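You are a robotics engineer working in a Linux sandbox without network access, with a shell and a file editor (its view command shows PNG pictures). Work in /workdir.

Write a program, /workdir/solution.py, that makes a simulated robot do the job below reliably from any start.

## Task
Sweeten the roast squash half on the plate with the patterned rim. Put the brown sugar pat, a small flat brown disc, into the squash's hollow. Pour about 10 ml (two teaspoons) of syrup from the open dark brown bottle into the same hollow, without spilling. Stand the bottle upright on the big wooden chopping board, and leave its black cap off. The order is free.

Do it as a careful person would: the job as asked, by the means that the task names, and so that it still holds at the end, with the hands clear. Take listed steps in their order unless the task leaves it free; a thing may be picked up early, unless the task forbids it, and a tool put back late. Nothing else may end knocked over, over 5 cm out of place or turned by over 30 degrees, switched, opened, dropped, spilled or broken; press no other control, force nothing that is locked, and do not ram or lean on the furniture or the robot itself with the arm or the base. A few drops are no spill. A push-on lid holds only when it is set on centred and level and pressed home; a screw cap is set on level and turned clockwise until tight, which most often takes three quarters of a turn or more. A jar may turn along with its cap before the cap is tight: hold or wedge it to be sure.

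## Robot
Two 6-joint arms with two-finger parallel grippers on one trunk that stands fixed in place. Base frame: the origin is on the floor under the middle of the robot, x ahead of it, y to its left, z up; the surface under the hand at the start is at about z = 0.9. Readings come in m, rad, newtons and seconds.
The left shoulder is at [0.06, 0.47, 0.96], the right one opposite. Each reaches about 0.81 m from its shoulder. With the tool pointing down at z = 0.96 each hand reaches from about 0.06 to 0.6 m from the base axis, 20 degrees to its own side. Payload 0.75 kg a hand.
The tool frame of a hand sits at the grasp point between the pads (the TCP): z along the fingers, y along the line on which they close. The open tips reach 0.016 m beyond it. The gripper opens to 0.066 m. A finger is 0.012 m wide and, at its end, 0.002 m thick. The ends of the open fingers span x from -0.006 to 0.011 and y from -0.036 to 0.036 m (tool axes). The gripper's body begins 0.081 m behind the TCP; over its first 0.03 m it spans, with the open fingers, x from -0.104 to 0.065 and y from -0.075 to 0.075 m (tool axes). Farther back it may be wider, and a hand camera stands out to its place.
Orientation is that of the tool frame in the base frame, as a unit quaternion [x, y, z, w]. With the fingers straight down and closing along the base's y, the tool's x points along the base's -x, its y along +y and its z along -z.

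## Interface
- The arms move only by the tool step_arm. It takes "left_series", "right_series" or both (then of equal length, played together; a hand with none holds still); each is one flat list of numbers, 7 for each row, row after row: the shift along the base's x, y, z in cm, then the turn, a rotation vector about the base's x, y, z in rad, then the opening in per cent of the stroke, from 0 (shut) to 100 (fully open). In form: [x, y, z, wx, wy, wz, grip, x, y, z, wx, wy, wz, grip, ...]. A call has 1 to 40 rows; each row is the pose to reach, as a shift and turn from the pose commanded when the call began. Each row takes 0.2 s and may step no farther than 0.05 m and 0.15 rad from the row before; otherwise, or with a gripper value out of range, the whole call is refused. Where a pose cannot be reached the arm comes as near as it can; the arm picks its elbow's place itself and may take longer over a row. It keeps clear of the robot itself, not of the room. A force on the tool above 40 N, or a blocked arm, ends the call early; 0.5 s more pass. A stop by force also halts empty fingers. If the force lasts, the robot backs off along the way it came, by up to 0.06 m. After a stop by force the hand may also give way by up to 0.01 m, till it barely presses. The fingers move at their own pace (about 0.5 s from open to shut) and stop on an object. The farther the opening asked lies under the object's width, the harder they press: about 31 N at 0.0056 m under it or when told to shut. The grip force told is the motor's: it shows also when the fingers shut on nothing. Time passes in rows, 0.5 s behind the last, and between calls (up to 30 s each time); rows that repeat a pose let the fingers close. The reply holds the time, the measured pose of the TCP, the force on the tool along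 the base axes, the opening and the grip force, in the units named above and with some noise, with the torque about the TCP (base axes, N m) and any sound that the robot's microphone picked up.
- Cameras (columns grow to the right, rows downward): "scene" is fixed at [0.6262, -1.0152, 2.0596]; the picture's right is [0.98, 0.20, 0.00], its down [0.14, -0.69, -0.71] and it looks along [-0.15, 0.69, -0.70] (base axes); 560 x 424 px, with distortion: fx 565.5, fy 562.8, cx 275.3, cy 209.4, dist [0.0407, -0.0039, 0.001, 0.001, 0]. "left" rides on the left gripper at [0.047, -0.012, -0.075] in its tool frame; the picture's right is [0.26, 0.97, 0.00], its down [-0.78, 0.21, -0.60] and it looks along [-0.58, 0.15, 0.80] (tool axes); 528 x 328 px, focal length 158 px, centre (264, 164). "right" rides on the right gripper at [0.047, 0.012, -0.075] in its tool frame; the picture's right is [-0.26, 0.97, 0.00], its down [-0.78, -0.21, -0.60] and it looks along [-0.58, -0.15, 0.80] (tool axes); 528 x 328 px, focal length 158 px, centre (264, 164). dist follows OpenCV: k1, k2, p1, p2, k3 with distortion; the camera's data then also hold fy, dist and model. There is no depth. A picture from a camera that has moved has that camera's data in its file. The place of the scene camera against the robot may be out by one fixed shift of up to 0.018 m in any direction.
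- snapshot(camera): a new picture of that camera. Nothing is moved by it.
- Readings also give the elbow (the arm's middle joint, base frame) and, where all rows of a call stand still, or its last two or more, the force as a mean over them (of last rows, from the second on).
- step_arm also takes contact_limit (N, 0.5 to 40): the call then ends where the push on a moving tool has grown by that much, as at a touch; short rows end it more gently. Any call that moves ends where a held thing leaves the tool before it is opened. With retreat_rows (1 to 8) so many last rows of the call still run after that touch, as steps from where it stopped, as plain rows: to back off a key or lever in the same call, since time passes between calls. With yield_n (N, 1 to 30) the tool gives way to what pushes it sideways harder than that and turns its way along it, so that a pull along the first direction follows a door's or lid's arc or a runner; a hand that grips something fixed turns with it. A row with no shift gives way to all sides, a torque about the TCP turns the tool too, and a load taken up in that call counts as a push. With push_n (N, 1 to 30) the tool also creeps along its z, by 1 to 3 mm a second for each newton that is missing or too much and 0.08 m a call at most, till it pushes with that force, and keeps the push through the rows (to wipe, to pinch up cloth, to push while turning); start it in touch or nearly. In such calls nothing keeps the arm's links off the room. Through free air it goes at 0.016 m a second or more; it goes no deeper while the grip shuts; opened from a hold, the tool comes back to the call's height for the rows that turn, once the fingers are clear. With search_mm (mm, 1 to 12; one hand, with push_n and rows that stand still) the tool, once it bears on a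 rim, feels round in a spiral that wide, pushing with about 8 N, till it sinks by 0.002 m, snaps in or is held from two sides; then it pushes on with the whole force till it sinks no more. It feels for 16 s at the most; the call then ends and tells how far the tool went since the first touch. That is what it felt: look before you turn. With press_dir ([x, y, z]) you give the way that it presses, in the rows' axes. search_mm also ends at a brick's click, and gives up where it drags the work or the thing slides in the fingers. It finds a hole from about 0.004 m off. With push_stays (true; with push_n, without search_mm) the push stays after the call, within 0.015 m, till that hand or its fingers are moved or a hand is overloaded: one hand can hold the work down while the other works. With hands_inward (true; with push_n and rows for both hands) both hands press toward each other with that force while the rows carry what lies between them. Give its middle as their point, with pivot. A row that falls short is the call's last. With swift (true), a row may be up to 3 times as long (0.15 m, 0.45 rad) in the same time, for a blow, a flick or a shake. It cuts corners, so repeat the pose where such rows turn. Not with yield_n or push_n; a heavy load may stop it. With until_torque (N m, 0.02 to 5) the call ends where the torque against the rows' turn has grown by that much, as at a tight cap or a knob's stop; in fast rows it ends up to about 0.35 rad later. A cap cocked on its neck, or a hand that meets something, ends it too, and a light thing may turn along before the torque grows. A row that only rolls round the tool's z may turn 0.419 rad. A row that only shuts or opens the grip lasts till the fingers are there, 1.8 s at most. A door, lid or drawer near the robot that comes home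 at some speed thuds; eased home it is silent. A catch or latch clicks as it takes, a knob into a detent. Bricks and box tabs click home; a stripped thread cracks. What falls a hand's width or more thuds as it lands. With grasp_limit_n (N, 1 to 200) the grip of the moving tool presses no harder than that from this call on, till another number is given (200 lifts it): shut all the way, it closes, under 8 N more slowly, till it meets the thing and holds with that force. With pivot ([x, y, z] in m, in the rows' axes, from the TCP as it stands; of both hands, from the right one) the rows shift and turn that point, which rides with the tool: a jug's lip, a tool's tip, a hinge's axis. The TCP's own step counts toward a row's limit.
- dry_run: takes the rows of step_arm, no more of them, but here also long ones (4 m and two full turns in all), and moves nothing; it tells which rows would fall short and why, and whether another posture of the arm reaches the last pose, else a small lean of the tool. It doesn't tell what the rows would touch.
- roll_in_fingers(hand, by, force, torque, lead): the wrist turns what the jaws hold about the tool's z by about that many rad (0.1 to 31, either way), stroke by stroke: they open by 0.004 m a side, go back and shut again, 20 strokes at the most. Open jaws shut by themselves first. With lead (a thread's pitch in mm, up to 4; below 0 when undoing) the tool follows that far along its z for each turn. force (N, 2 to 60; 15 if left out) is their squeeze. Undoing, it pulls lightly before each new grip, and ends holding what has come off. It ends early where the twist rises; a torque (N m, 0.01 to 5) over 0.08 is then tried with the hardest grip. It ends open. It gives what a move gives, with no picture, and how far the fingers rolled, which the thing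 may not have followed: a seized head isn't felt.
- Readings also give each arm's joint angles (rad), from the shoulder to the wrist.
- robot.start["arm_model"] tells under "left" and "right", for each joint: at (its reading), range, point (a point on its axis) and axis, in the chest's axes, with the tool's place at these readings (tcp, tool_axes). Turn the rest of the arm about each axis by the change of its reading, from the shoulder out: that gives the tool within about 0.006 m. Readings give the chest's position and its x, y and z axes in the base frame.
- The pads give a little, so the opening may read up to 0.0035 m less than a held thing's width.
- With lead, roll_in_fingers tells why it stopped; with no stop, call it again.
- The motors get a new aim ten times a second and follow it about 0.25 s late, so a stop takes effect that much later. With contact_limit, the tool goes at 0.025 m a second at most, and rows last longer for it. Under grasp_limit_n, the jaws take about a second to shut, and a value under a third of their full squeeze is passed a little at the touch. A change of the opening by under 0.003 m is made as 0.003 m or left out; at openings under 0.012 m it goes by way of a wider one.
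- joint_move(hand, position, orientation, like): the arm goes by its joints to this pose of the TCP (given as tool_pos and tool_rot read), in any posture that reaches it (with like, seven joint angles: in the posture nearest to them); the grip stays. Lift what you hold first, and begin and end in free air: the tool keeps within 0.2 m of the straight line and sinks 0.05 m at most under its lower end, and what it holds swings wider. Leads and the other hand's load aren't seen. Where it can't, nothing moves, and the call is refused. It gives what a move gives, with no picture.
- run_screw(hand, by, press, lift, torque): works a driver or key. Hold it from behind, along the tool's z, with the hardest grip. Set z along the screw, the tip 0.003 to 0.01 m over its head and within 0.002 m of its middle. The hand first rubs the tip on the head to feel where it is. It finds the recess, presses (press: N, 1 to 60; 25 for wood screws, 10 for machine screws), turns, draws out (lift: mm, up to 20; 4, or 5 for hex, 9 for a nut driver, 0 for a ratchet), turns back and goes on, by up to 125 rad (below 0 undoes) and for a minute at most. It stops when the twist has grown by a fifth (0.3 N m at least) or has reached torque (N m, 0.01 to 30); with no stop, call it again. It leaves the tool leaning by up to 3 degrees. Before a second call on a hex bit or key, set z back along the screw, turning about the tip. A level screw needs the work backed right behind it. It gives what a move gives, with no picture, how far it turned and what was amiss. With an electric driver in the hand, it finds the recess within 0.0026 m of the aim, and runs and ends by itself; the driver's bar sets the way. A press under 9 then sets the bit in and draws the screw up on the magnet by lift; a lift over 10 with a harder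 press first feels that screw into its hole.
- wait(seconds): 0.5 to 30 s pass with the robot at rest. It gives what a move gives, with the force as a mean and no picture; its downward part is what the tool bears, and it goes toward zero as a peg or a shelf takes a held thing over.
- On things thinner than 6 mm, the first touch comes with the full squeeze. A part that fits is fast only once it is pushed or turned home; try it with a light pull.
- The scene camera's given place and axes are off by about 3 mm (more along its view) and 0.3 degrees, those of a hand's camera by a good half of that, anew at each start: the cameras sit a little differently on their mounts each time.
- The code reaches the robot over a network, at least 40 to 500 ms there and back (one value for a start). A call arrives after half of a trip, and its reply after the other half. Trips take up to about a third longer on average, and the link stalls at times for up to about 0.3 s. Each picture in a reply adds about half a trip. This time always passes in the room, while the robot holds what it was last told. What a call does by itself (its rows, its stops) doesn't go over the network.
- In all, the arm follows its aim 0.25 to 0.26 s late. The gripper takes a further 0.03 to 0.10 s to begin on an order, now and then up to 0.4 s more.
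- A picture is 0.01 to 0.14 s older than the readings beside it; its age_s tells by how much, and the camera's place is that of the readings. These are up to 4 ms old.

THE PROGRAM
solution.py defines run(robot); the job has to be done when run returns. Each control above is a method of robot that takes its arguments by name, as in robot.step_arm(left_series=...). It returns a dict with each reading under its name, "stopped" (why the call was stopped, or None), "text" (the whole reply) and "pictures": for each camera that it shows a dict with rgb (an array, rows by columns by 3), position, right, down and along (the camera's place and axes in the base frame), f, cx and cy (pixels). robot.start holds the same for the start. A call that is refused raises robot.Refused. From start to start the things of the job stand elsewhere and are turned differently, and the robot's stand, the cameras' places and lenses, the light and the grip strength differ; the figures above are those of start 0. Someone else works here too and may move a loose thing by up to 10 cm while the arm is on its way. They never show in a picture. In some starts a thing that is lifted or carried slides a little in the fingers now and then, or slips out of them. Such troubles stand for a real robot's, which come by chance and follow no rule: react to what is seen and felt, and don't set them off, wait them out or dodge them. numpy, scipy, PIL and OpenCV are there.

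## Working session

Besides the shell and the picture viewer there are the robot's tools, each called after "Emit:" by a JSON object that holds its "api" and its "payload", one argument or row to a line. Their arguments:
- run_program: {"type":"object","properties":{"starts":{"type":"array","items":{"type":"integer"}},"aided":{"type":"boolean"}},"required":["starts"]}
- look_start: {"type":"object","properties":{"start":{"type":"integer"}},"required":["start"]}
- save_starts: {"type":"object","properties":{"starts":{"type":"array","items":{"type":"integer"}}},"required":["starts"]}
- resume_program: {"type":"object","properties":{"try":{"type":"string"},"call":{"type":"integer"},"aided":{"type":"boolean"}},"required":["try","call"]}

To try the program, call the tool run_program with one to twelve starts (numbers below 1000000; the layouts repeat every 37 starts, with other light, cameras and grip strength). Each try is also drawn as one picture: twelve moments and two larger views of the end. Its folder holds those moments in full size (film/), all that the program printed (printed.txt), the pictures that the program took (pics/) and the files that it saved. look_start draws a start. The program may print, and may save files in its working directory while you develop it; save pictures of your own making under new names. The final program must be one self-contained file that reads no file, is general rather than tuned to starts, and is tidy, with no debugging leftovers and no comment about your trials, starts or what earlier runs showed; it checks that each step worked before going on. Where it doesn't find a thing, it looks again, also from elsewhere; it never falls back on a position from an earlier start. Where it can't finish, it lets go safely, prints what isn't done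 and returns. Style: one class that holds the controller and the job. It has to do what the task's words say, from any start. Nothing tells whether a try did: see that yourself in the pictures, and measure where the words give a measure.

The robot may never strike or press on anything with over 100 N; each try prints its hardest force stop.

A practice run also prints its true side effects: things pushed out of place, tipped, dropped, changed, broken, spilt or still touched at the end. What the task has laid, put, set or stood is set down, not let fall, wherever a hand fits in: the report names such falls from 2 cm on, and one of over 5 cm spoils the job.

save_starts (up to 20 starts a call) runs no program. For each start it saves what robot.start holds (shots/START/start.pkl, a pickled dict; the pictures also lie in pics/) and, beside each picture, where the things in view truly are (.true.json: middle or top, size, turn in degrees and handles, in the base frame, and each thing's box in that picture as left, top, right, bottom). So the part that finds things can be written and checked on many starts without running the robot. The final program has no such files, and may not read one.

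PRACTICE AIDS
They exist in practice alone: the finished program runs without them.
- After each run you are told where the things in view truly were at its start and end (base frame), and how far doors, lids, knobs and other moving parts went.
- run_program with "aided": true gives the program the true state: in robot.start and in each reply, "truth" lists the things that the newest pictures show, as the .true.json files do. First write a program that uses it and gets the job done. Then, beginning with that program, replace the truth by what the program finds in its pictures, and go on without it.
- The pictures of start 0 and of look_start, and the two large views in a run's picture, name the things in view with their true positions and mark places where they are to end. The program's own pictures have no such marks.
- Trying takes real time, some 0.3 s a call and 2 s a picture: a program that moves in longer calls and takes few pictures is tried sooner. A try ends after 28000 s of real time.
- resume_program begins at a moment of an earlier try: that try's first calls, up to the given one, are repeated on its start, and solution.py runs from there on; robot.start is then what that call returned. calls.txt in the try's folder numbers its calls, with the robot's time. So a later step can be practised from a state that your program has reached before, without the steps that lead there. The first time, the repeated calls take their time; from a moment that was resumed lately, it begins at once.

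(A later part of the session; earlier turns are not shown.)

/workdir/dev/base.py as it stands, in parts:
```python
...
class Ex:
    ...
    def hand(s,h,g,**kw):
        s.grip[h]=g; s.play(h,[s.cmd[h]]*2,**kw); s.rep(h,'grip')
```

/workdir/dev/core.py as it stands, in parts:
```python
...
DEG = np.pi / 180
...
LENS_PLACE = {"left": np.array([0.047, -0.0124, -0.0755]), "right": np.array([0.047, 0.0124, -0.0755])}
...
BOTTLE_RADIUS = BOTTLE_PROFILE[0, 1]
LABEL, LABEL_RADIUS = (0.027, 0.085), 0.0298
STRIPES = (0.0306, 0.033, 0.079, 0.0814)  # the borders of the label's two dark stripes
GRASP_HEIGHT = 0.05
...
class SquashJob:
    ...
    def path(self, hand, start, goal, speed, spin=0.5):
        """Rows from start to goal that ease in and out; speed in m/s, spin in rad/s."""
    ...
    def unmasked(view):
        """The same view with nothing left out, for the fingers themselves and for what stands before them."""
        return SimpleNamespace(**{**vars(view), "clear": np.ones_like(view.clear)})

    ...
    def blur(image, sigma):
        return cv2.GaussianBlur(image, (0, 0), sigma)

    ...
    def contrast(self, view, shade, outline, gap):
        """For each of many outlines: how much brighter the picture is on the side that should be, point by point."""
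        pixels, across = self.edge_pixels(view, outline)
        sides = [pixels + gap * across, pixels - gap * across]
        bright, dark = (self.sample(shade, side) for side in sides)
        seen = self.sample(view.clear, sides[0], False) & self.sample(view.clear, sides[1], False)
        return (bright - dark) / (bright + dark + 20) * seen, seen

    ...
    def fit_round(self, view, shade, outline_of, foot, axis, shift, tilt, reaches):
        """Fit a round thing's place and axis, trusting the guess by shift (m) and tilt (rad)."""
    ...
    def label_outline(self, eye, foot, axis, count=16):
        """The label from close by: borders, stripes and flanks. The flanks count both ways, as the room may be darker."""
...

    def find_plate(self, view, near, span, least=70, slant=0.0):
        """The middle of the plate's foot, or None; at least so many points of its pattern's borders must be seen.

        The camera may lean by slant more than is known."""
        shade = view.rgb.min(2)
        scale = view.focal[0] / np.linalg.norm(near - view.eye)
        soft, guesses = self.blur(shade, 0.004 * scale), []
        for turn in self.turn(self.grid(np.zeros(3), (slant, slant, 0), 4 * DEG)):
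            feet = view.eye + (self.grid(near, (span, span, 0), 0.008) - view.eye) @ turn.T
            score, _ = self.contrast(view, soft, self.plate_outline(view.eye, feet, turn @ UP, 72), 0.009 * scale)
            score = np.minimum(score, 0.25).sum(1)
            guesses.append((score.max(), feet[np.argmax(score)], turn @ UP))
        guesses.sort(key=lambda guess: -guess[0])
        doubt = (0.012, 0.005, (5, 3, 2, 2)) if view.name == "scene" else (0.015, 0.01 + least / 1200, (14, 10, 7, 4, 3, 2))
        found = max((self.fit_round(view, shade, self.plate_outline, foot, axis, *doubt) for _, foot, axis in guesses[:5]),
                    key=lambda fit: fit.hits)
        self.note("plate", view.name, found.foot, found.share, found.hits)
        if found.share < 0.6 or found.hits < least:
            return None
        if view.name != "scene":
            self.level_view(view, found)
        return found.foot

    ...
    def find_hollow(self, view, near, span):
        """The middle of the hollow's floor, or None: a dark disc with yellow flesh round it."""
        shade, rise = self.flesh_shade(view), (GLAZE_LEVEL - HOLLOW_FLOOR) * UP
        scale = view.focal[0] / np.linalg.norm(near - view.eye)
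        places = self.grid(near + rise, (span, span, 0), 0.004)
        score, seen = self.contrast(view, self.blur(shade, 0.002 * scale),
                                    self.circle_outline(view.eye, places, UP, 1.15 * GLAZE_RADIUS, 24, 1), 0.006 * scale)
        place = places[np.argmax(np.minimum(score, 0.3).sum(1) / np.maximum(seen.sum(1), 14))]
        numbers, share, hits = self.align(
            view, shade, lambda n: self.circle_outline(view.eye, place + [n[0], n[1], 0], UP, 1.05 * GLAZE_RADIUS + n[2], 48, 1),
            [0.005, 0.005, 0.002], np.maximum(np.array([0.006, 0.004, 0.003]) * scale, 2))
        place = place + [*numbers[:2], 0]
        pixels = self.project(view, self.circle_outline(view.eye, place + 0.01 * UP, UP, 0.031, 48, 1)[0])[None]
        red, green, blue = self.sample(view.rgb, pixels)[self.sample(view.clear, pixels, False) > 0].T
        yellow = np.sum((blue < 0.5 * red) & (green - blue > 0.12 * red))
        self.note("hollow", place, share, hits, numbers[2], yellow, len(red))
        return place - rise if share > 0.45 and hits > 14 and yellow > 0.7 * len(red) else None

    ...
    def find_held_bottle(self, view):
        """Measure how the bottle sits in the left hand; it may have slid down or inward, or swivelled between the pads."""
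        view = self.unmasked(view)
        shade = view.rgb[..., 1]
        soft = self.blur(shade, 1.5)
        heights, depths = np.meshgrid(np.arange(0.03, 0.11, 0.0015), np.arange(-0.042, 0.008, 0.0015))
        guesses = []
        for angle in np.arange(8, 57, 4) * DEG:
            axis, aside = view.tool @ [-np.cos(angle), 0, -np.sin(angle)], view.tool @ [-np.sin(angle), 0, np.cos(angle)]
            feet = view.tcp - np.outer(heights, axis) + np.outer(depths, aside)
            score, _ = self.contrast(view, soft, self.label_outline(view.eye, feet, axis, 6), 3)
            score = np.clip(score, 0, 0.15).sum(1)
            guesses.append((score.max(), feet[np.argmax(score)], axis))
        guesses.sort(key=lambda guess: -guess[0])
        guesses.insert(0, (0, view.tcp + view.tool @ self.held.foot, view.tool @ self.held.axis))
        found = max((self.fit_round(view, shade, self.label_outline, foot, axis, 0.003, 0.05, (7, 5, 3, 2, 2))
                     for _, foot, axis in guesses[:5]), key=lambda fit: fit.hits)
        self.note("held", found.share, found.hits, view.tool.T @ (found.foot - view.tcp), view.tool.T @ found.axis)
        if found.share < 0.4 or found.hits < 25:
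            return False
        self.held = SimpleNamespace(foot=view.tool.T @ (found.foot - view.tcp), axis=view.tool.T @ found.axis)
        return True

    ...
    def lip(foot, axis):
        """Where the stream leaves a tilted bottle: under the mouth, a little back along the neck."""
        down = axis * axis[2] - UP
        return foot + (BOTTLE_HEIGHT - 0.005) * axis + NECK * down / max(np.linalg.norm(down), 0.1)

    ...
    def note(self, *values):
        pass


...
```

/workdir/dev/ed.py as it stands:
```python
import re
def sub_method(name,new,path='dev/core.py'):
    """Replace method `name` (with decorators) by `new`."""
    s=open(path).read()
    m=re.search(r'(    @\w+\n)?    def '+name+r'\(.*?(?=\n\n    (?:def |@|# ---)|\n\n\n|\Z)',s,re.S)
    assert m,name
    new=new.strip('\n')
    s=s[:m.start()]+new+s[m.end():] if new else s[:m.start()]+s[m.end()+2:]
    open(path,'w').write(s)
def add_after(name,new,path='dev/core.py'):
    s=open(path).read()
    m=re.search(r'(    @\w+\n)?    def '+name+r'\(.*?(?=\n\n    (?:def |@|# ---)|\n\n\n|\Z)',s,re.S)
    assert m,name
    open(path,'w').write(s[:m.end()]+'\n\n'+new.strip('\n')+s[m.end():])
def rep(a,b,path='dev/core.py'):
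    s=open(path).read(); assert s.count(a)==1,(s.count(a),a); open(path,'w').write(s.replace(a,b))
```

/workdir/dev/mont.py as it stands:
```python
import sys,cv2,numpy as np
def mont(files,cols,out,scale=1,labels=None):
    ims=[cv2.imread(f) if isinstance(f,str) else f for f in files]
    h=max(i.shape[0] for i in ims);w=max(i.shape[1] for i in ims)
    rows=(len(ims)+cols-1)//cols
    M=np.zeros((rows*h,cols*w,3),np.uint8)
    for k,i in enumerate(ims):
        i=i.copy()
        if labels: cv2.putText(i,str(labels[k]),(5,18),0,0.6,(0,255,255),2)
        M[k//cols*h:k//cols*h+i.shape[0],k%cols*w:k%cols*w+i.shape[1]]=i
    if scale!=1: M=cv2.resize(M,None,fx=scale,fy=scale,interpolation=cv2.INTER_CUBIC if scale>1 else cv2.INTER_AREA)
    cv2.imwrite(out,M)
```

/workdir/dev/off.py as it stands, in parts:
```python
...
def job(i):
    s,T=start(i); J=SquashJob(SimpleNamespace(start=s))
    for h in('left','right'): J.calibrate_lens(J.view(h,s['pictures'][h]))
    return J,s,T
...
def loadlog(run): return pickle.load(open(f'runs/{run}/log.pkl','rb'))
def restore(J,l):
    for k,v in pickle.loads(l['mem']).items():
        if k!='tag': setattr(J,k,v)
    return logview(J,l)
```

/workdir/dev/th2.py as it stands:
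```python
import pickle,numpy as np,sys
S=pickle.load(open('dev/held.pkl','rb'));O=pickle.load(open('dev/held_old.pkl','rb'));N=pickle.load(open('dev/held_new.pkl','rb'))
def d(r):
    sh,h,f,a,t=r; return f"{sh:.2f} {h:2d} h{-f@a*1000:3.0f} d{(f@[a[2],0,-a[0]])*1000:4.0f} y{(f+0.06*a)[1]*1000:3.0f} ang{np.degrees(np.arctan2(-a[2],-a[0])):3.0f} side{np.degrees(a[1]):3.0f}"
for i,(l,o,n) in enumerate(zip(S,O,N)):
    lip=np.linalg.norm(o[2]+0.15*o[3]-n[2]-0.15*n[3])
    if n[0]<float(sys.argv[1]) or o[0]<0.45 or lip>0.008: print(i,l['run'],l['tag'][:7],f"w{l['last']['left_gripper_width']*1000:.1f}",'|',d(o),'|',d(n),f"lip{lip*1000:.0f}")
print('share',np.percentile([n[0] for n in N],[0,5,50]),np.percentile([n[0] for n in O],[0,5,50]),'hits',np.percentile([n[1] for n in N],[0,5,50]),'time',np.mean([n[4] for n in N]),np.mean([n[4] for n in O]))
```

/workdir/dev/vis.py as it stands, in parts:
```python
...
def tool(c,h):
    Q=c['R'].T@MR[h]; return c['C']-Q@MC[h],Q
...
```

View /workdir/dev/m0.png

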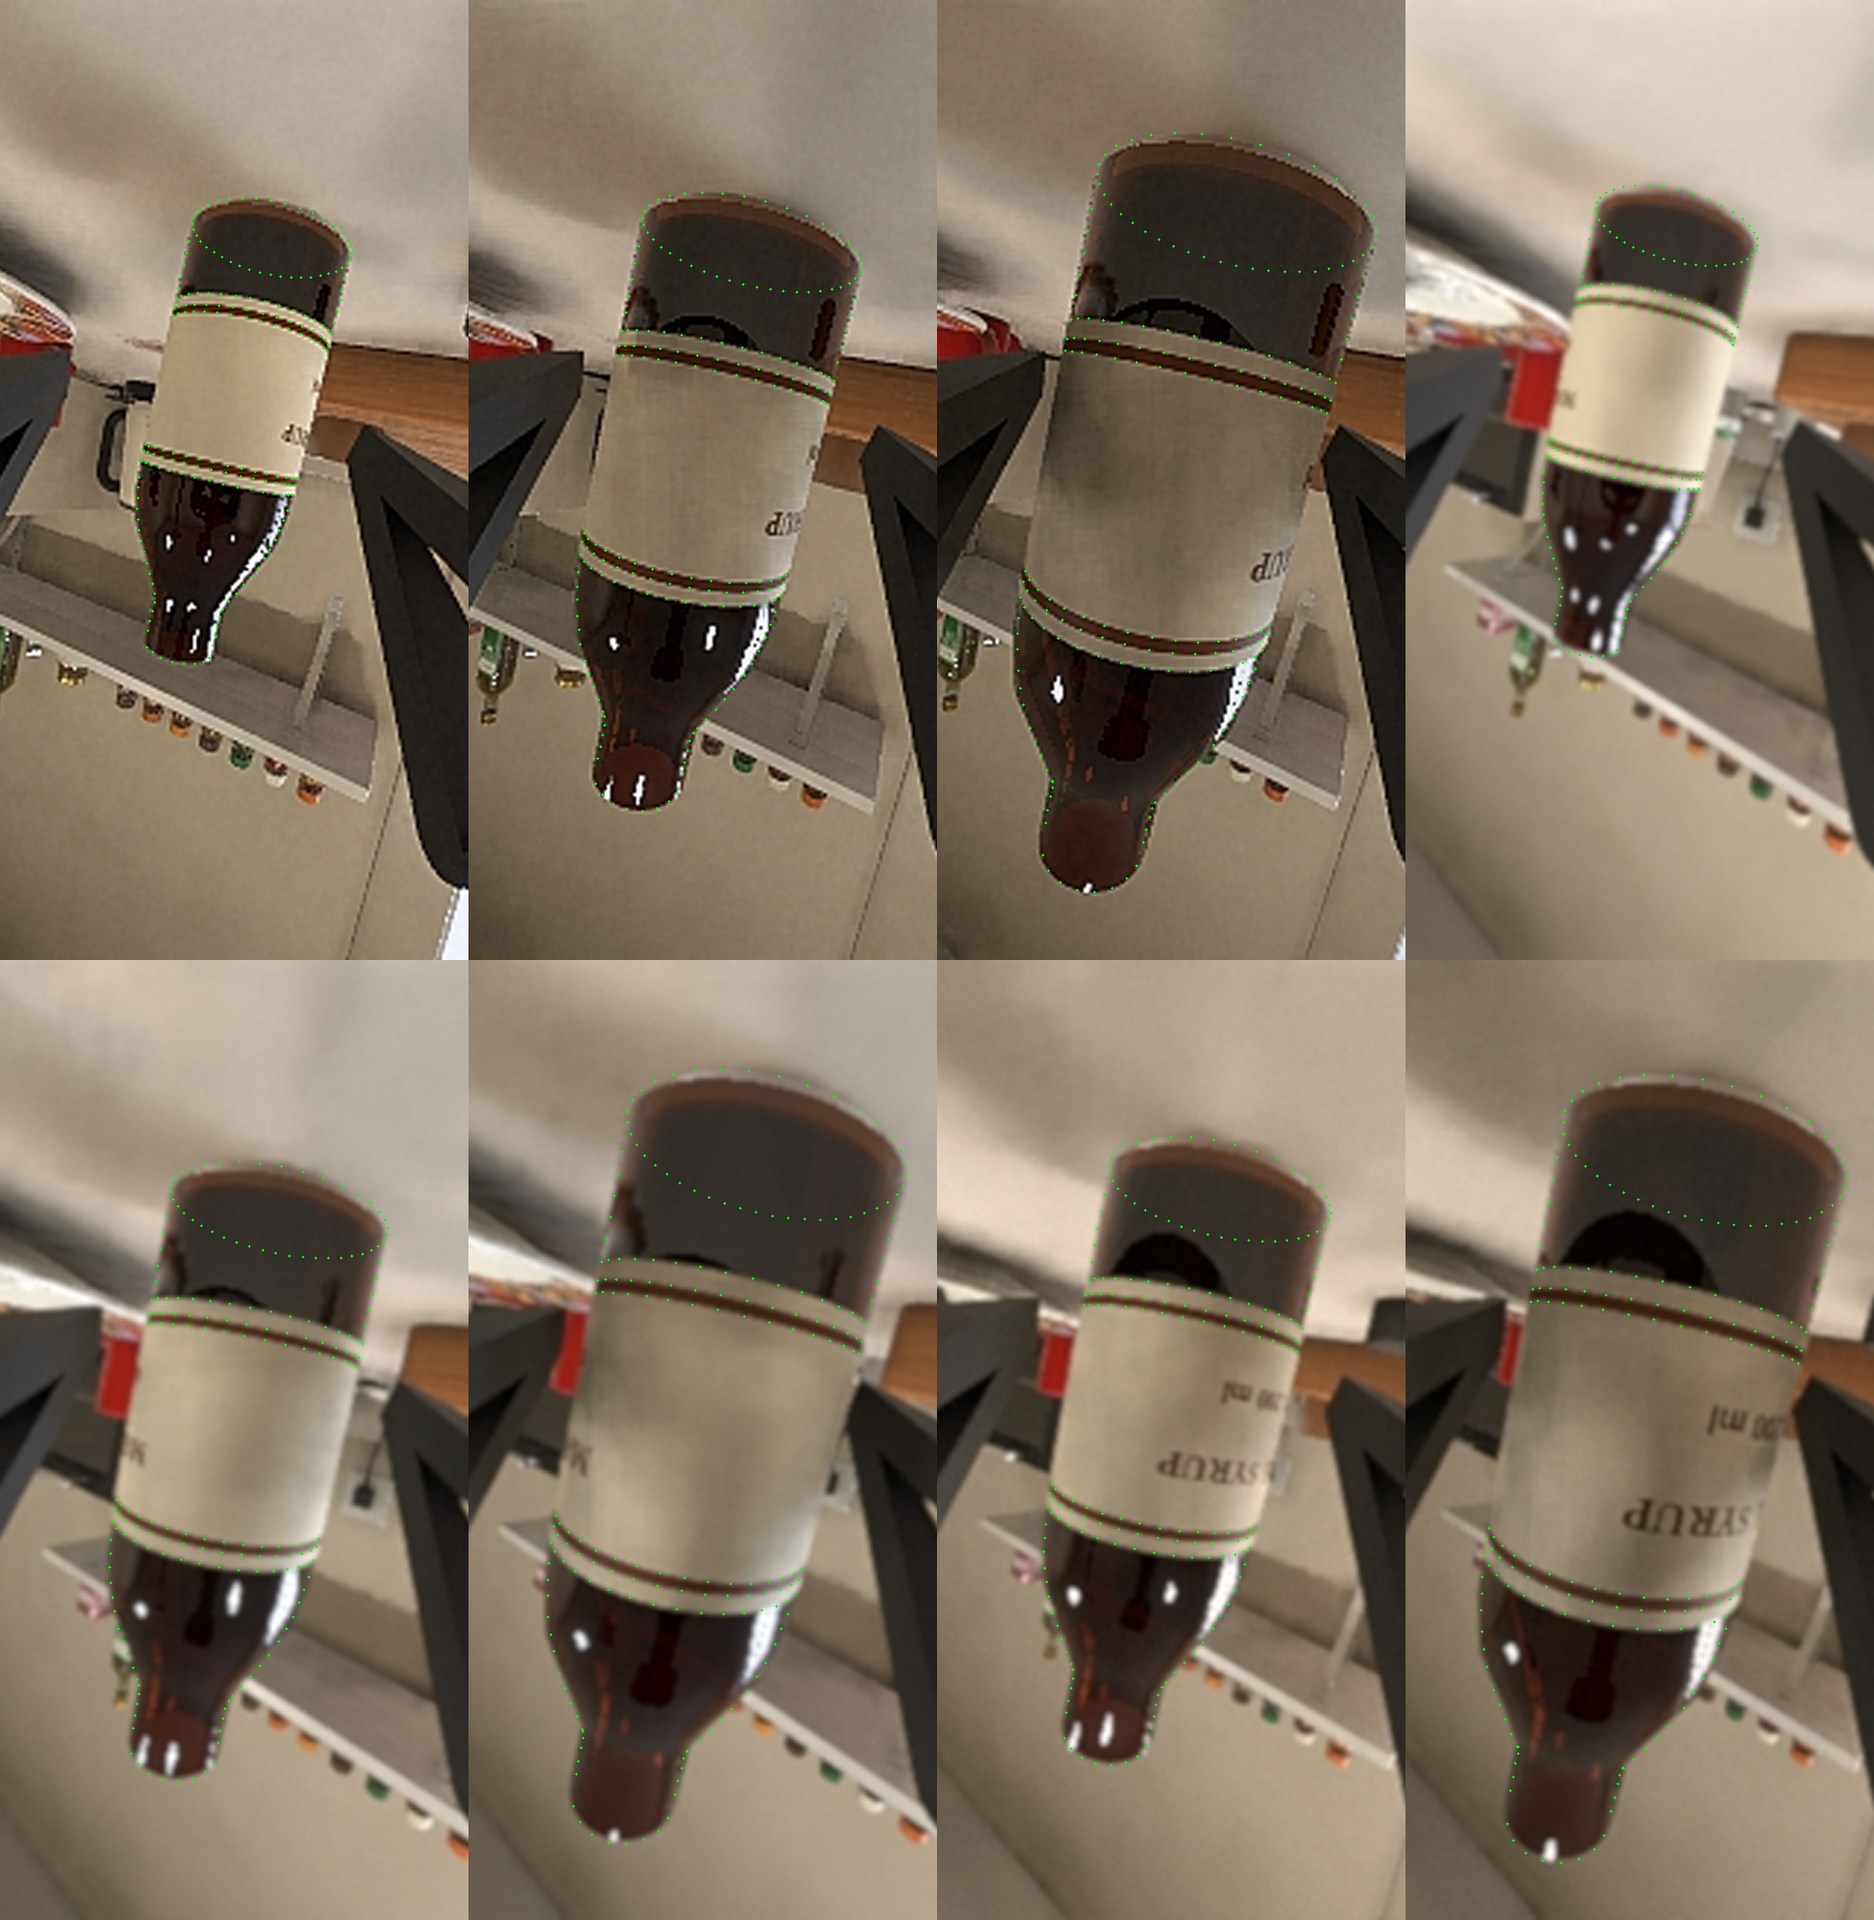

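```bash
cd /workdir && cat > dev/e5.py <<'E'
import sys; sys.path.insert(0,'dev')
from ed import *
rep("LABEL, LABEL_RADIUS = (0.027, 0.085), 0.0298\nSTRIPES = (0.0306, 0.033, 0.079, 0.0814)","LABEL, LABEL_RADIUS = (0.0283, 0.0837), 0.0284\nSTRIPES = (0.0318, 0.0341, 0.0779, 0.0802)")
rep("np.arange(-0.042, 0.008, 0.0015)","np.arange(-0.044, 0.008, 0.0015)")
rep("""                     for _, foot, axis in guesses[:5]), key=lambda fit: fit.hits)
        self.note("held",""","""                     for _, foot, axis in guesses[:8]), key=lambda fit: fit.hits * fit.share ** 2)
        self.note("held",""")
rep("if found.share < 0.4 or found.hits < 25:","if found.share < 0.55 or found.hits < 45:")
E
python3 dev/e5.py
cat > dev/th.py <<'E'
import os; os.environ['OMP_NUM_THREADS']=os.environ['OPENBLAS_NUM_THREADS']='1'
import sys; sys.path.insert(0,'dev')
from off import *
from multiprocessing import Pool
cv2.setNumThreads(1)
S=pickle.load(open('dev/held.pkl','rb'))
J=job(0)[0]
def f(i):
    v=restore(J,S[i]); got=[]
    J.note=lambda *a: got.append(a)
    t=time.process_time(); J.find_held_bottle(v); t=time.process_time()-t
    return (*got[-1][1:],t)
pickle.dump(Pool(2).map(f,range(len(S))),open('dev/held_new.pkl','wb'))
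E
time python3 dev/th.py; python3 dev/th2.py 0.66
```

```text
5 036_start11 20check w52.2 | 0.57 43 h 50 d  -6 y -1 ang 25 side -1 | 0.75 120 h 50 d  -7 y  0 ang 29 side  1 lip9
110 041_start40 75check w51.2 | 0.60 46 h 52 d -10 y  1 ang 25 side  1 | 0.73 117 h 51 d -10 y -1 ang 29 side -2 lip9
111 041_start40 76check w51.2 | 0.57 44 h 52 d  -9 y  1 ang 26 side  1 | 0.74 118 h 51 d -10 y -1 ang 30 side -2 lip10
117 041_start41 75check w48.3 | 0.59 35 h 59 d -19 y  1 ang 29 side  1 | 0.75 120 h 56 d -23 y -0 ang 31 side -0 lip9
118 041_start41 76check w48.3 | 0.71 41 h 59 d -20 y  1 ang 27 side  1 | 0.76 122 h 56 d -23 y -0 ang 31 side -0 lip10
232 054_start74 76check w50.5 | 0.62 42 h 56 d -13 y -0 ang 29 side -1 | 0.79 127 h 54 d -14 y -1 ang 34 side -2 lip9
238 054_start75 65check w48.6 | 0.51 32 h 65 d -19 y -1 ang 24 side  3 | 0.78 124 h 60 d -22 y  0 ang 35 side -1 lip21
244 054_start76 73check w46.3 | 0.27 13 h 75 d -16 y  0 ang 23 side -1 | 0.73 77 h 80 d -32 y -0 ang 36 side  1 lip33
245 054_start76 75check w46.0 | 0.14 10 h 50 d  13 y  1 ang  0 side  1 | 0.71 71 h 81 d -35 y -0 ang 37 side  0 lip106
246 054_start76 77check w45.0 | 0.18 13 h 51 d  12 y  1 ang -3 side  1 | 0.45 64 h 49 d -33 y -1 ang  8 side -2 lip64
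247 054_start76 78check w45.0 | 0.25 19 h 54 d   9 y  2 ang -5 side  2 | 0.79 73 h 83 d -38 y -0 ang 34 side  0 lip105
248 054_start76 79check w45.0 | 0.19 14 h 54 d   9 y  2 ang -6 side  1 | 0.77 71 h 83 d -38 y -0 ang 34 side  0 lip106
254 054_start77 76check w48.2 | 0.25 17 h 67 d -17 y -0 ang 20 side  0 | 0.75 117 h 60 d -24 y -0 ang 37 side  0 lip34
255 054_start77 78check w48.2 | 0.28 19 h 67 d -17 y -0 ang 18 side -1 | 0.76 118 h 60 d -24 y -0 ang 37 side  0 lip35
256 054_start77 80check w48.2 | 0.27 18 h 67 d -17 y -0 ang 18 side -1 | 0.77 119 h 60 d -25 y -0 ang 37 side  0 lip36
257 054_start77 81check w47.5 | 0.21 14 h 21 d -11 y  1 ang  4 side  0 | 0.76 107 h 61 d -27 y -0 ang 38 side  0 lip95
258 054_start77 82check w47.5 | 0.18 13 h 76 d -13 y  0 ang -9 side  1 | 0.75 107 h 61 d -27 y -0 ang 38 side  0 lip78
share [0.45070423 0.71528149 0.7625    ] [0.1369863  0.55338164 0.66450216] hits [ 64.  108.1 122. ] time 2.4707149153566186 1.2851108944999994
real	5m44.997s
user	9m50.168s
sys	1m24.284s
```

```bash
cd /workdir && for s in 76 78; do echo == $s; grep "plate\|hollow\|TROUBLE\|lay" runs/054_start$s/notes.txt | head -22 | cut -c1-150; done; echo == 74;  grep "plate\|hollow\|TROUBLE\|lay" runs/054_start74/notes.txt | sed -n 1,40p | cut -c1-150
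```

```text
== 76
[0.0 c0 p-1] PERT ["{'pat': np.int64(1), 'bottle': np.int64(1), 'plate': 1}"]
[4.4 c4 p3] plate scene [ 0.4065 -0.0487  0.9013] 0.8917 214
[4.4 c4 p3] PERT plate [0.0605 0.0796 0.    ]
[10.7 c6 p4] plate right [ 0.4055 -0.0498  0.8947] 0.9762 123
[10.7 c6 p4] hollow [ 0.4128 -0.049   0.9196] 0.9792 47 0.0004 48 48
[42.4 c30 p11] plate right [ 0.4119 -0.0525  0.8977] 0.825 66
[42.4 c30 p11] hollow [ 0.4107 -0.0533  0.9196] 1.0 13 0.0003 25 25
[42.4 c30 p11] hollow [ 0.4103 -0.0532  0.9196] 1.0 13 0.0005 25 25
[42.4 c30 p11] plate right [ 0.4119 -0.0525  0.8977] 0.825 66
[42.4 c30 p11] TROUBLE add_pat ['the squash was lost from sight']
[46.8 c34 p12] plate scene [ 0.4065 -0.0486  0.9012] 0.7 168
[50.6 c36 p13] plate right [ 0.4126 -0.0479  0.8968] 0.9789 139
[50.6 c36 p13] hollow [ 0.3946 -0.0675  0.9207] 0.0769 1 0.0002 7 13
[50.6 c36 p13] hollow [0.3394 0.0203 0.9207] 0.4412 15 0.0006 15 39
[57.6 c41 p15] plate right [ 0.4116 -0.0518  0.8973] 0.8875 71
[57.6 c41 p15] hollow [ 0.4086 -0.0527  0.9214] 1.0 13 0.0008 25 25
[57.6 c41 p15] hollow [ 0.4086 -0.0527  0.9214] 1.0 13 0.0008 25 25
[57.6 c41 p15] plate right [ 0.4094 -0.0508  0.8974] 0.8625 69
[57.6 c41 p15] TROUBLE add_pat ['the squash was lost from sight']
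[61.8 c45 p16] plate scene [ 0.4065 -0.0486  0.9012] 0.7083 170
[65.9 c47 p17] plate right [ 0.407  -0.0451  0.8957] 0.9714 136
[65.9 c47 p17] hollow [ 0.395  -0.0687  0.9207] 0.0833 1 0.0003 6 12
== 78
[0.0 c0 p-1] PERT ["{'pat': np.int64(2), 'bottle': np.int64(1), 'plate': 1}"]
[4.5 c4 p3] plate scene [ 0.4056 -0.1616  0.9098] 0.9125 219
[4.5 c4 p3] PERT plate [ 0.0863 -0.0505 -0.    ]
[9.6 c6 p4] plate right [ 0.6363 -0.0767  0.902 ] 0.275 66
[9.6 c6 p4] hollow [ 0.4743 -0.2298  0.9338] 0.2708 13 0.0006 10 48
[9.6 c6 p4] hollow [ 0.5102 -0.2769  0.9338] 0.4286 12 0.0002 5 27
[41.5 c32 p12] plate right [ 0.4083 -0.1597  0.9039] 0.4513 51
[41.5 c32 p12] hollow [ 0.5109 -0.2329  0.9338] 0.1786 5 0.0005 5 26
[41.5 c32 p12] hollow [ 0.5109 -0.2329  0.9338] 0.1786 5 0.0005 5 26
[41.5 c32 p12] plate right [ 0.5052 -0.2131  0.9108] 0.1842 14
[41.5 c32 p12] TROUBLE add_pat ['the squash was lost from sight']
[45.9 c36 p13] plate scene [ 0.4055 -0.1615  0.9102] 0.85 204
[50.9 c38 p14] plate right [ 0.4152 -0.1579  0.8918] 0.986 141
[50.9 c38 p14] hollow [ 0.4202 -0.1464  0.9189] 0.0 0 0.0 24 32
[50.9 c38 p14] hollow [ 0.4172 -0.0998  0.9189] 0.45 18 -0.0002 15 48
[58.2 c43 p16] plate right [ 0.4111 -0.1506  0.8974] 0.9615 75
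[58.2 c43 p16] hollow [ 0.414  -0.1557  0.9213] 0.4444 8 0.0006 25 25
[58.2 c43 p16] hollow [ 0.414  -0.1557  0.9213] 0.4444 8 0.0006 25 25
[58.2 c43 p16] plate right [ 0.4093 -0.1517  0.8973] 0.9625 77
[58.2 c43 p16] lay [ 0.4095 -0.1516  0.9163] [ 0.0013 -0.0092  0.0023]
[62.8 c48 p17] plate right [ 0.4087 -0.1517  0.8974] 0.963 78
[62.8 c48 p17] hollow [ 0.4102 -0.1551  0.9214] 0.5714 12 0.0024 27 27
== 74
[0.0 c0 p-1] PERT ["{'pat': np.int64(3), 'bottle': np.int64(1), 'plate': 1}"]
[4.3 c4 p3] plate scene [ 0.4122 -0.1026  0.8996] 0.8292 199
[4.3 c4 p3] PERT plate [-0.099  -0.0139  0.    ]
[10.5 c6 p4] plate right [ 0.4146 -0.0987  0.9031] 0.9356 189
[10.5 c6 p4] hollow [ 0.409  -0.0933  0.9244] 0.8542 41 -0.0002 27 48
[10.5 c6 p4] hollow [ 0.409  -0.0933  0.9244] 0.8542 41 -0.0002 27 48
[15.9 c8 p5] TROUBLE add_pat ['the sugar pat was lost from sight']
[30.2 c19 p7] TROUBLE add_pat ['the sugar pat was lost from sight']
[43.9 c29 p9] TROUBLE add_pat ['the sugar pat was lost from sight']
[81.1 c61 p18] plate right [ 0.4089 -0.097   0.899 ] 0.9367 74
[81.1 c61 p18] hollow [ 0.4088 -0.0982  0.9229] 0.8889 16 -0.0008 26 26
[81.1 c61 p18] lay [ 0.4088 -0.0982  0.9179] [ 0.0013 -0.0057 -0.0015]
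[95.7 c72 p20] plate right [ 0.4049 -0.0937  0.8995] 0.9885 172
[95.7 c72 p20] hollow [ 0.4055 -0.093   0.925 ] 0.9792 47 0.0013 34 48
[128.1 c101 p30] plate right [ 0.4063 -0.0928  0.901 ] 0.9943 174
[128.1 c101 p30] hollow [ 0.4055 -0.0933  0.925 ] 0.9375 45 0.0013 33 48
[128.1 c101 p30] hollow [ 0.4054 -0.0933  0.925 ] 0.9375 45 0.0013 33 48
[128.1 c102 p31] plate right [ 0.4063 -0.0929  0.9009] 0.9886 173
[128.1 c102 p31] hollow [ 0.4056 -0.0934  0.9249] 0.8958 43 0.0014 33 48
[128.1 c102 p31] hollow [ 0.4055 -0.0934  0.9249] 0.9583 46 0.0014 33 48
[128.1 c103 p32] plate right [ 0.4063 -0.0929  0.9009] 0.9943 174
[128.1 c103 p32] hollow [ 0.4056 -0.0934  0.9249] 0.875 42 0.0013 33 48
[128.1 c103 p32] hollow [ 0.4056 -0.0934  0.9249] 0.8958 43 0.0013 33 48
[128.1 c104 p33] plate right [ 0.4063 -0.0929  0.901 ] 0.9886 173
[128.1 c104 p33] hollow [ 0.4057 -0.0934  0.925 ] 0.8958 43 0.0014 33 48
[128.1 c104 p33] hollow [ 0.4056 -0.0934  0.925 ] 0.875 42 0.0014 33 48
[128.1 c104 p33] TROUBLE add_syrup ["the squash's hollow was not found"]
[144.1 c111 p34] plate scene [ 0.4122 -0.1025  0.8997] 0.8292 199
[149.4 c113 p35] plate right [ 0.4079 -0.0934  0.9007] 0.9645 163
[149.4 c113 p35] hollow [ 0.4061 -0.0931  0.9247] 0.9583 46 0.0015 35 48
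[152.2 c115 p36] plate right [ 0.4061 -0.0926  0.9007] 0.9718 172
[152.2 c115 p36] hollow [ 0.4058 -0.0933  0.9247] 0.9375 45 0.0013 34 48
[158.4 c119 p37] plate left [ 0.3999 -0.1108  0.9018] 0.8 60
[163.6 c121 p38] plate left [ 0.3949 -0.1107  0.9028] 0.898 44
```

```bash
cd /workdir && cat > dev/st.py <<'E'
import glob,re,pickle,numpy as np
H=[];P=[]
for r in sorted(sum([glob.glob(f'runs/{a}_*') for a in ('036','040','041','052','053','054')],[])):
    try: L=pickle.load(open(r+'/log.pkl','rb'))
    except Exception: continue
    T=next(t for l in L for t in l['truth'] or [] if t['name']=='patterned plate')['centre']
    for l in open(r+'/notes.txt'):
        m=re.match(r'\[.*? p(\d+)\] hollow \[(.*?)\] (\S+) (\S+) (\S+) (\S+) (\S+)',l)
        if m:
            p=np.array(m[2].split(),float); H.append((re.sub(r'\d','',L[int(m[1])]['tag']),np.linalg.norm(p[:2]-T[:2]),float(m[3]),int(m[4]),int(m[6])/max(int(m[7]),1),r[5:]))
        m=re.match(r'\[.*? p(\d+)\] plate (\w+) \[(.*?)\] (\S+) (\S+)',l)
        if m:
            p=np.array(m[3].split(),float); P.append((m[2]+' '+re.sub(r'\d','',L[int(m[1])]['tag']),np.linalg.norm(p[:2]-T[:2]),float(m[4]),int(m[5]),r[5:]))
np.set_printoptions(suppress=True,precision=2)
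for name,D,lim in(('hollow',H,0.02),('plate',P,0.045)):
    for tag in sorted({d[0] for d in D}):
        g=np.array([d[2:-1] for d in D if d[0]==tag and d[1]<lim])
        if len(g): print(name,tag,len(g),*np.percentile(g,[0,5,20,50],axis=0).T)
    print('  wrong:',[tuple(np.round(d[1:-1],2).tolist()) for d in D if d[1]>=lim])
E
python3 dev/st.py
```

```text
hollow find_squash 42 [0.   0.65 0.73 0.79] [ 0.   31.05 34.2  38.  ] [0.56 0.62 0.75 0.79]
hollow lay_pat 60 [0.27 0.44 0.87 1.  ] [ 4.    7.95 13.   18.5 ] [1. 1. 1. 1.]
hollow watch_hollow 102 [0.69 0.81 0.83 0.88] [33.   38.05 40.   42.  ] [0.67 0.69 0.71 0.75]
  wrong: [(0.1, 0.2, 9.0, 0.1), (0.1, 0.25, 9.0, 0.09), (0.06, 0.12, 4.0, 0.12), (0.02, 0.75, 36.0, 0.77), (0.02, 0.83, 40.0, 0.73), (0.02, 0.83, 40.0, 0.75), (0.1, 0.21, 10.0, 0.09), (0.02, 0.08, 1.0, 0.54), (0.1, 0.44, 15.0, 0.38), (0.02, 0.08, 1.0, 0.5), (0.1, 0.44, 15.0, 0.32), (0.1, 0.27, 13.0, 0.21), (0.16, 0.43, 12.0, 0.19), (0.13, 0.18, 5.0, 0.19), (0.13, 0.18, 5.0, 0.19), (0.05, 0.45, 18.0, 0.31)]
plate left check_bottle 91 [0.08 0.14 0.75 0.82] [ 7.  9. 37. 45.]
plate right find_squash 42 [0.92 0.94 0.97 0.98] [123.  139.1 157.4 163.5]
plate right lay_pat 65 [0.45 0.82 0.88 0.91] [51.  66.2 70.  73. ]
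plate right seek 2 [0.92 0.93 0.93 0.94] [170.  170.6 172.4 176. ]
plate right watch_hollow 98 [0.92 0.94 0.96 0.97] [160.   163.85 166.   169.  ]
plate scene seek 43 [0.5  0.7  0.81 0.84] [121.  168.2 193.4 201. ]
  wrong: [(0.05, 0.2, 12.0), (0.24, 0.28, 66.0), (0.11, 0.18, 14.0)]
```

```bash
cd /workdir && cat > dev/e6.py <<'E'
import sys; sys.path.insert(0,'dev')
from ed import *
sub_method('find_held_bottle','''
    def seat_guesses(self, view):
        """Ways in which the bottle may sit between the pads, slid down or inward or swivelled; the likeliest first."""
        soft, lens = self.blur(view.rgb[..., 1], 1.5), view.tcp + view.tool @ (LENS_PLACE["left"] * [1, 0, 1])
        gaps, rises = np.meshgrid(np.geomspace(0.014, 0.07, 28), np.arange(-0.6, 1.2, 0.025))  # of the label's top
        guesses = []
        for angle in np.arange(12, 53, 4) * DEG:
            axis, ahead = view.tool @ [-np.cos(angle), 0, -np.sin(angle)], view.tool @ [-np.sin(angle), 0, np.cos(angle)]
            feet = lens + np.outer(gaps + LABEL_RADIUS, ahead) + np.outer(gaps * rises - LABEL[1], axis)
            score, _ = self.contrast(view, soft, self.label_outline(view.eye, feet, axis, 6), 3)
            score = np.clip(score, -0.03, 0.15).sum(1)
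            guesses.append((score.max(), feet[np.argmax(score)], axis))
        return [guess[1:] for guess in sorted(guesses, key=lambda guess: -guess[0])]

    def find_held_bottle(self, view):
        """Measure how the bottle sits in the left hand. Returns whether its label was seen there."""
        def fit(foot, axis):
            return self.fit_round(view, view.rgb[..., 1], self.label_outline, foot, axis, 0.003, 0.05, (7, 5, 3, 2, 2))

        view = self.unmasked(view)
        found = fit(view.tcp + view.tool @ self.held.foot, view.tool @ self.held.axis)
        if found.share < 0.7:
            fits = [found] + [fit(*guess) for guess in self.seat_guesses(view)]
            found = max(fits, key=lambda one: one.hits * one.share ** 2)
        self.note("held", found.share, found.hits, view.tool.T @ (found.foot - view.tcp), view.tool.T @ found.axis)
        if found.share < 0.55 or found.hits < 45:
            return False
        self.held = SimpleNamespace(foot=view.tool.T @ (found.foot - view.tcp), axis=view.tool.T @ found.axis)
        return True
''')
rep("share > 0.45 and hits > 14 and yellow > 0.7 * len(red)","share > 0.5 and hits > 10 and yellow > 0.5 * len(red)")
rep("least=70, slant=0.0","least=50, slant=0.0")
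rep("0.01 + least / 1200","0.01 + least / 1000")
E
python3 dev/e6.py; cp dev/held_new.pkl dev/held_mid.pkl
sed -i 's/    J.note=lambda \*a: got.append(a)/    J.note=lambda *a: got.append(a)\n    if len(sys.argv)>1: J.held=SimpleNamespace(foot=np.array([0.02,0,0.05]),axis=np.array([-1.,0,0]))/' dev/th.py
time python3 dev/th.py cold; python3 dev/th2.py 0.66
```

```text
5 036_start11 20check w52.2 | 0.57 43 h 50 d  -6 y -1 ang 25 side -1 | 0.75 120 h 50 d  -7 y  0 ang 29 side  1 lip9
110 041_start40 75check w51.2 | 0.60 46 h 52 d -10 y  1 ang 25 side  1 | 0.73 117 h 51 d -10 y -1 ang 29 side -2 lip9
111 041_start40 76check w51.2 | 0.57 44 h 52 d  -9 y  1 ang 26 side  1 | 0.74 118 h 50 d -10 y -1 ang 30 side -2 lip10
117 041_start41 75check w48.3 | 0.59 35 h 59 d -19 y  1 ang 29 side  1 | 0.75 120 h 56 d -23 y -0 ang 31 side -0 lip9
118 041_start41 76check w48.3 | 0.71 41 h 59 d -20 y  1 ang 27 side  1 | 0.76 122 h 56 d -23 y -0 ang 31 side -0 lip10
147 052_start45 24check w52.4 | 0.59 43 h 52 d  -6 y -1 ang 26 side -1 | 0.77 123 h 51 d  -7 y  0 ang 31 side  0 lip9
232 054_start74 76check w50.5 | 0.62 42 h 56 d -13 y -0 ang 29 side -1 | 0.79 126 h 54 d -14 y -1 ang 34 side -2 lip10
238 054_start75 65check w48.6 | 0.51 32 h 65 d -19 y -1 ang 24 side  3 | 0.78 124 h 60 d -22 y  0 ang 35 side -1 lip21
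244 054_start76 73check w46.3 | 0.27 13 h 75 d -16 y  0 ang 23 side -1 | 0.73 77 h 80 d -32 y -0 ang 36 side  1 lip33
245 054_start76 75check w46.0 | 0.14 10 h 50 d  13 y  1 ang  0 side  1 | 0.73 73 h 81 d -35 y -0 ang 37 side  1 lip105
246 054_start76 77check w45.0 | 0.18 13 h 51 d  12 y  1 ang -3 side  1 | 0.77 71 h 84 d -37 y -0 ang 33 side  1 lip106
247 054_start76 78check w45.0 | 0.25 19 h 54 d   9 y  2 ang -5 side  2 | 0.79 73 h 83 d -38 y -0 ang 34 side  0 lip105
248 054_start76 79check w45.0 | 0.19 14 h 54 d   9 y  2 ang -6 side  1 | 0.78 72 h 82 d -38 y -0 ang 35 side -0 lip108
253 054_start77 69follo w49.1 | 0.66 38 h 60 d -18 y -0 ang 32 side -1 | 0.79 127 h 58 d -20 y -0 ang 36 side  0 lip8
254 054_start77 76check w48.2 | 0.25 17 h 67 d -17 y -0 ang 20 side  0 | 0.75 117 h 60 d -24 y -0 ang 37 side  0 lip34
255 054_start77 78check w48.2 | 0.28 19 h 67 d -17 y -0 ang 18 side -1 | 0.75 117 h 60 d -24 y -0 ang 37 side  0 lip35
256 054_start77 80check w48.2 | 0.27 18 h 67 d -17 y -0 ang 18 side -1 | 0.77 118 h 60 d -24 y -0 ang 37 side  0 lip35
257 054_start77 81check w47.5 | 0.21 14 h 21 d -11 y  1 ang  4 side  0 | 0.77 107 h 61 d -27 y -0 ang 38 side  0 lip95
258 054_start77 82check w47.5 | 0.18 13 h 76 d -13 y  0 ang -9 side  1 | 0.75 104 h 61 d -27 y -0 ang 38 side  0 lip77
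share [0.675   0.71875 0.7625 ] [0.1369863  0.55338164 0.66450216] hits [ 71.   107.55 122.  ] time 2.814475678599265 1.2851108944999994
real	6m35.001s
user	11m32.776s
sys	1m15.426s
```

```bash
cd /workdir && python3 - <<'E'
import pickle,numpy as np
O=pickle.load(open('dev/held_old.pkl','rb'));N=pickle.load(open('dev/held_new.pkl','rb'))
d=np.array([(n[2]+0.145*n[3])-(o[2]+0.145*o[3]) for o,n in zip(O,N) if o[0]>0.6])*1000
print('lip new-old',np.round(np.percentile(d,[10,50,90],axis=0),1))
E
cat > dev/seq.py <<'E'
import sys; sys.path.insert(0,'dev')
from off import *
J=job(0)[0]
for run in sys.argv[1:]:
    L=loadlog(run); held=None; out=[]
    for l in L:
        if l['cam']!='left' or l['last']['left_gripper_width']>0.06: continue
        v=restore(J,l); got=[]; J.note=lambda *a: got.append(a)
        if held: J.held=held
        J.find_held_bottle(v); held=J.held; lip=(held.foot+0.145*held.axis)*1000
        out.append(f"{lip[0]:.0f},{lip[1]:.0f},{lip[2]:.0f}/{np.degrees(held.axis[1]):.1f}/{got[-1][1]*100:.0f}")
    print(run,' '.join(out))
E
python3 dev/seq.py 054_start77 054_start74 053_start46 053_start52 041_start41 052_start45
```

```text
lip new-old [[ 0.1 -2.  -3.2]
 [ 1.1 -0.4 -0.9]
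 [ 1.9  0.9  1.2]]
054_start77 -75,0,-55/0.3/78 -75,0,-55/0.3/77 -75,0,-55/0.3/76 -75,0,-55/0.3/78 -75,0,-55/0.3/76 -75,0,-55/0.2/77 -72,-4,-58/-2.4/77 -66,-3,-60/-1.9/80 -65,-4,-61/-2.0/79 -59,-0,-66/0.1/81 -59,-0,-66/0.0/78 -59,-0,-66/0.0/79 -59,-0,-66/0.0/79 -59,-0,-66/0.1/79 -59,-0,-66/0.0/79 -59,-0,-66/0.1/79 -59,-0,-66/0.0/79 -59,-0,-67/-0.0/80 -59,-0,-66/0.1/79 -59,-0,-66/0.1/79 -59,-0,-66/0.1/79 -59,-0,-66/0.1/79 -53,0,-71/0.5/75 -53,0,-70/0.4/74 -53,0,-71/0.4/76 -49,0,-73/0.4/76 -49,0,-73/0.4/74
054_start74 -78,1,-52/0.4/78 -78,1,-52/0.3/78 -78,1,-52/0.3/77 -78,1,-52/0.3/78 -78,1,-52/0.3/78 -77,0,-54/0.1/78 -77,0,-53/0.2/76 -77,0,-53/0.2/74 -77,0,-53/0.2/77 -77,0,-54/0.1/77 -77,0,-54/0.1/77 -77,0,-54/0.1/76 -77,0,-54/0.1/76 -77,0,-54/0.1/76 -77,0,-54/0.1/77 -77,0,-54/0.1/78 -77,0,-54/0.1/77 -72,-5,-59/-2.9/79 -72,-5,-59/-2.9/79 -73,-5,-59/-2.9/79 -67,-5,-63/-2.6/77 -67,-5,-64/-2.5/78
053_start46 -80,0,-50/-0.1/79 -80,0,-50/-0.1/76 -80,0,-50/-0.1/78 -80,0,-50/-0.0/78 -80,0,-50/-0.0/78 -80,0,-50/-0.0/78 -80,0,-50/-0.1/77 -80,0,-50/-0.1/77 -80,0,-50/-0.1/76 -80,0,-50/-0.1/76 -80,0,-50/-0.1/76 -80,0,-50/-0.1/75 -80,0,-50/-0.0/74 -80,0,-50/-0.1/75 -80,0,-50/-0.1/75 -81,0,-50/-0.1/75 -81,0,-50/-0.1/75 -81,0,-50/-0.1/75 -81,0,-50/-0.1/76 -81,0,-50/-0.1/76 -81,-0,-49/-0.2/74 -81,0,-49/-0.1/74
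053_start52 -78,-1,-54/-0.3/76 -78,-1,-54/-0.3/76 -78,-1,-54/-0.4/76 -78,-1,-54/-0.4/74 -78,-1,-54/-0.6/76 -78,-1,-54/-0.6/75 -78,-1,-54/-0.6/76 -78,-1,-54/-0.5/75 -78,-1,-54/-0.5/76 -78,-1,-54/-0.5/74 -78,-1,-55/-0.5/73 -78,-1,-55/-0.5/74 -78,-1,-55/-0.5/74 -78,-1,-55/-0.5/74 -78,-1,-55/-0.5/74 -78,-1,-55/-0.5/74 -78,-1,-55/-0.5/74 -78,-1,-55/-0.5/74 -78,-1,-55/-0.5/74 -78,-1,-55/-0.5/74 -78,-1,-55/-0.5/72 -77,-1,-57/-0.6/71
041_start41 -79,-0,-52/-0.1/76 -78,-1,-53/-0.6/77 -78,-1,-53/-0.6/77 -78,-1,-53/-0.6/78 -78,-1,-53/-0.5/76 -77,-4,-54/-2.0/77 -77,-4,-54/-2.0/76 -77,-4,-54/-2.1/77 -77,-4,-54/-2.0/76 -72,-4,-58/-2.3/81 -72,-4,-58/-2.5/78 -72,-4,-57/-2.4/78 -72,-4,-58/-2.4/77 -72,-4,-58/-2.5/78 -67,-1,-61/-0.8/82 -67,-1,-61/-0.6/81 -67,-1,-61/-0.7/81 -67,-1,-61/-0.8/80 -67,-1,-61/-0.8/81 -67,-1,-61/-0.8/81 -64,-0,-66/-0.0/75 -63,-0,-67/0.1/76
052_start45 -78,1,-51/0.4/76 -74,2,-46/1.1/78 -73,2,-47/1.0/77 -72,2,-49/1.3/78 -72,2,-49/1.2/77 -72,2,-49/1.2/78 -72,2,-50/1.1/77 -72,2,-50/1.1/78 -72,2,-50/1.1/76 -72,2,-50/1.1/78 -72,2,-50/1.1/77 -72,2,-50/1.1/77 -72,2,-50/1.2/78 -72,2,-50/1.1/78 -72,2,-50/1.2/77 -72,2,-50/1.2/77 -72,2,-50/1.1/76 -72,2,-50/1.1/76 -72,2,-50/1.1/77 -70,3,-52/1.8/75 -65,4,-56/2.5/75
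```

```bash
cd /workdir && python3 dev/rp.py 054 | grep "==\|pour\|lip-" | cut -c1-220; cat dev/rp.py
```

```text
== runs/054_start74 
  pour 89.8:1.5 90.6:3.6 91.2:5.6 91.7:7.5 92.3:9.7 | noise [-0.17] => ['9.6651']
  lip-hollow [ -7.   3. 144.] tilt 80 80.9 lean [-1.9  0.5  0. ] aim ['[-0.0073 -0.0168 0.0005', '[-0.0114 -0.0187 0.0023']
== runs/054_start75 
  pour 86.5:0.6 87.8:4.4 87.3:6.4 87.9:8.8 | noise [-0.15] => ['8.7862']
  lip-hollow [ -1.   0. 145.] tilt 78 75.9 lean [2.  0.8 0. ] aim ['[ 0.0165 -0.0145 0.0013', '[ 0.01 -0.0124 0.0044']
== runs/054_start76 Not done: the bottle does not stand on the board (the bottle slipped in the fingers).
  pour 91.4:0.6 92.7:2.4 93.3:4.4 93.9:6.3 94.4:8.4 94.2:9.8 | noise [-0.16] => ['9.5956']
  lip-hollow [ -2.   8. 137.] tilt 82 82.7 lean [-0.2  0.5  0. ] aim ['[ 0.0116 -0.0127 0.001 ', '[ 0.001 -0.0048 0.0049']
== runs/054_start77 Not done: the bottle does not stand on the board (the bottle slipped in the fingers).
  pour 92.7:1.6 93.6:3.5 94.3:5.5 94.8:7.0 95.7:9.5 | noise [-0.13] => ['9.4751']
  lip-hollow [ -1.   5. 133.] tilt 81 83.4 lean [2.9 0.6 0. ] aim ['[ 0.012 -0.0035 -0.0065', '[ 0.0093 -0.0021 -0.0038']
== runs/054_start78 
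  pour 86.4:1.0 87.5:2.8 88.2:4.6 88.8:6.8 89.3:9.1 | noise [-0.04] => ['9.2891']
  lip-hollow [ -0.   2. 137.] tilt 79 77.7 lean [4.2 0.7 0. ] aim ['[ 0.0168 -0.0175 -0.0029', '[ 0.0081 -0.0126 0.0002']
== runs/054_start79 
  pour 89.5:2.1 90.2:4.1 90.7:6.0 91.3:8.2 91.1:9.8 | noise [0.01] => ['9.8638']
  lip-hollow [-10.   4. 146.] tilt 80 80.0 lean [-5.4 -0.5  0. ] aim ['[-0.0314 -0.021 0.0043', '[-0.0337 -0.0237 0.004 ']
"""Short report of debug runs: rp.py RUN [v]"""
from off import *
import glob,re
def lipof(t):
    h=np.radians(t['yaw']); return h
for d in sorted(glob.glob(f'runs/{sys.argv[1]}_start*'),key=lambda d:int(d.split('start')[1])):
    N=open(d+'/notes.txt').read().splitlines(); print('==',d,open(d+'/printed.txt').read().strip()[:600])
    g=lambda k:[l.split('] ',1)[1][len(k)+1:] for l in N if l.split('] ',1)[1].startswith(k+' ')]
    P=[tuple(map(float,x.split())) for x in g('pour')]
    print('  pour',' '.join(f'{a:.1f}:{b:.1f}' for a,b in P if b>0.45),'| noise',np.round([min([b for a,b in P] or [0])],2),'=>',g('poured'))
    print('  shut',g('shut'),'patspot',g('patspot'),'spot',g('boardspot')[-1:],'stands',g('stands'))
    for l in N:
        if 'TROUBLE' in l: print('  ',l)
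    L=pickle.load(open(d+'/log.pkl','rb')); J=SquashJob.__new__(SquashJob)
    ps=[l for l in L if l['tag'].endswith('pour') and tr(l,'maple syrup bottle')]
    if ps:
        l=ps[-1]; t=tr(l,'maple syrup bottle'); restore(J,l); p=J.pose('left'); a=J.true_axes('left',p)@J.held.axis
        lip=np.array(t['centre'])+0.075*a; h=[x for x in l['truth'] if x['name'].startswith('squash')][0]; h=h.get('top') or h.get('centre') or h
        print('  lip-hollow',np.round((lip-np.array(h))*1000),'tilt',t['tilt'],round(np.degrees(np.arccos(a[2])),1),'lean',np.round(J.lean['left']/DEG,1),'aim',[re.sub(r'\s+',' ',x.split(']')[0]) for x in g('aim')])
    D=g('down'); print('  down',len(D),re.sub(r'\s+',' ',D[-1]) if D else '')
    P=[(l['tag'],np.round((np.array(t['centre'])-h[0]['top'])*1000).astype(int).tolist(),t.get('tilt')) for l in L for t,h in [(tr(l,'brown sugar pat'),[x for x in l['truth'] or [] if x['name']=='squash'])] if t and h and ('lay_pat' in l['tag'] or 'watch_h' in l['tag'])]
    print('  pat',[p[1:] for p in P[1:6]],'held',g('heldpat'),'straddle',len(g('straddle')))
    M=open(d+'/moves.txt').read().splitlines(); F=[(np.linalg.norm(eval(re.search(r'\[[-\d., ]+,[-\d., ]+\]',m).group(0))),m.split()[0]+m.split()[3]) for m in M]
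    print('  maxforce',[(int(f),c) for f,c in sorted(F)[-2:]],'stops',[m.split()[0]+' '+m.split('stopped')[1][:70] for m in M if 'stopped' in m and 'touch' not in m and 'contact' not in m and not m.rstrip().endswith('hand):')][:4])
```

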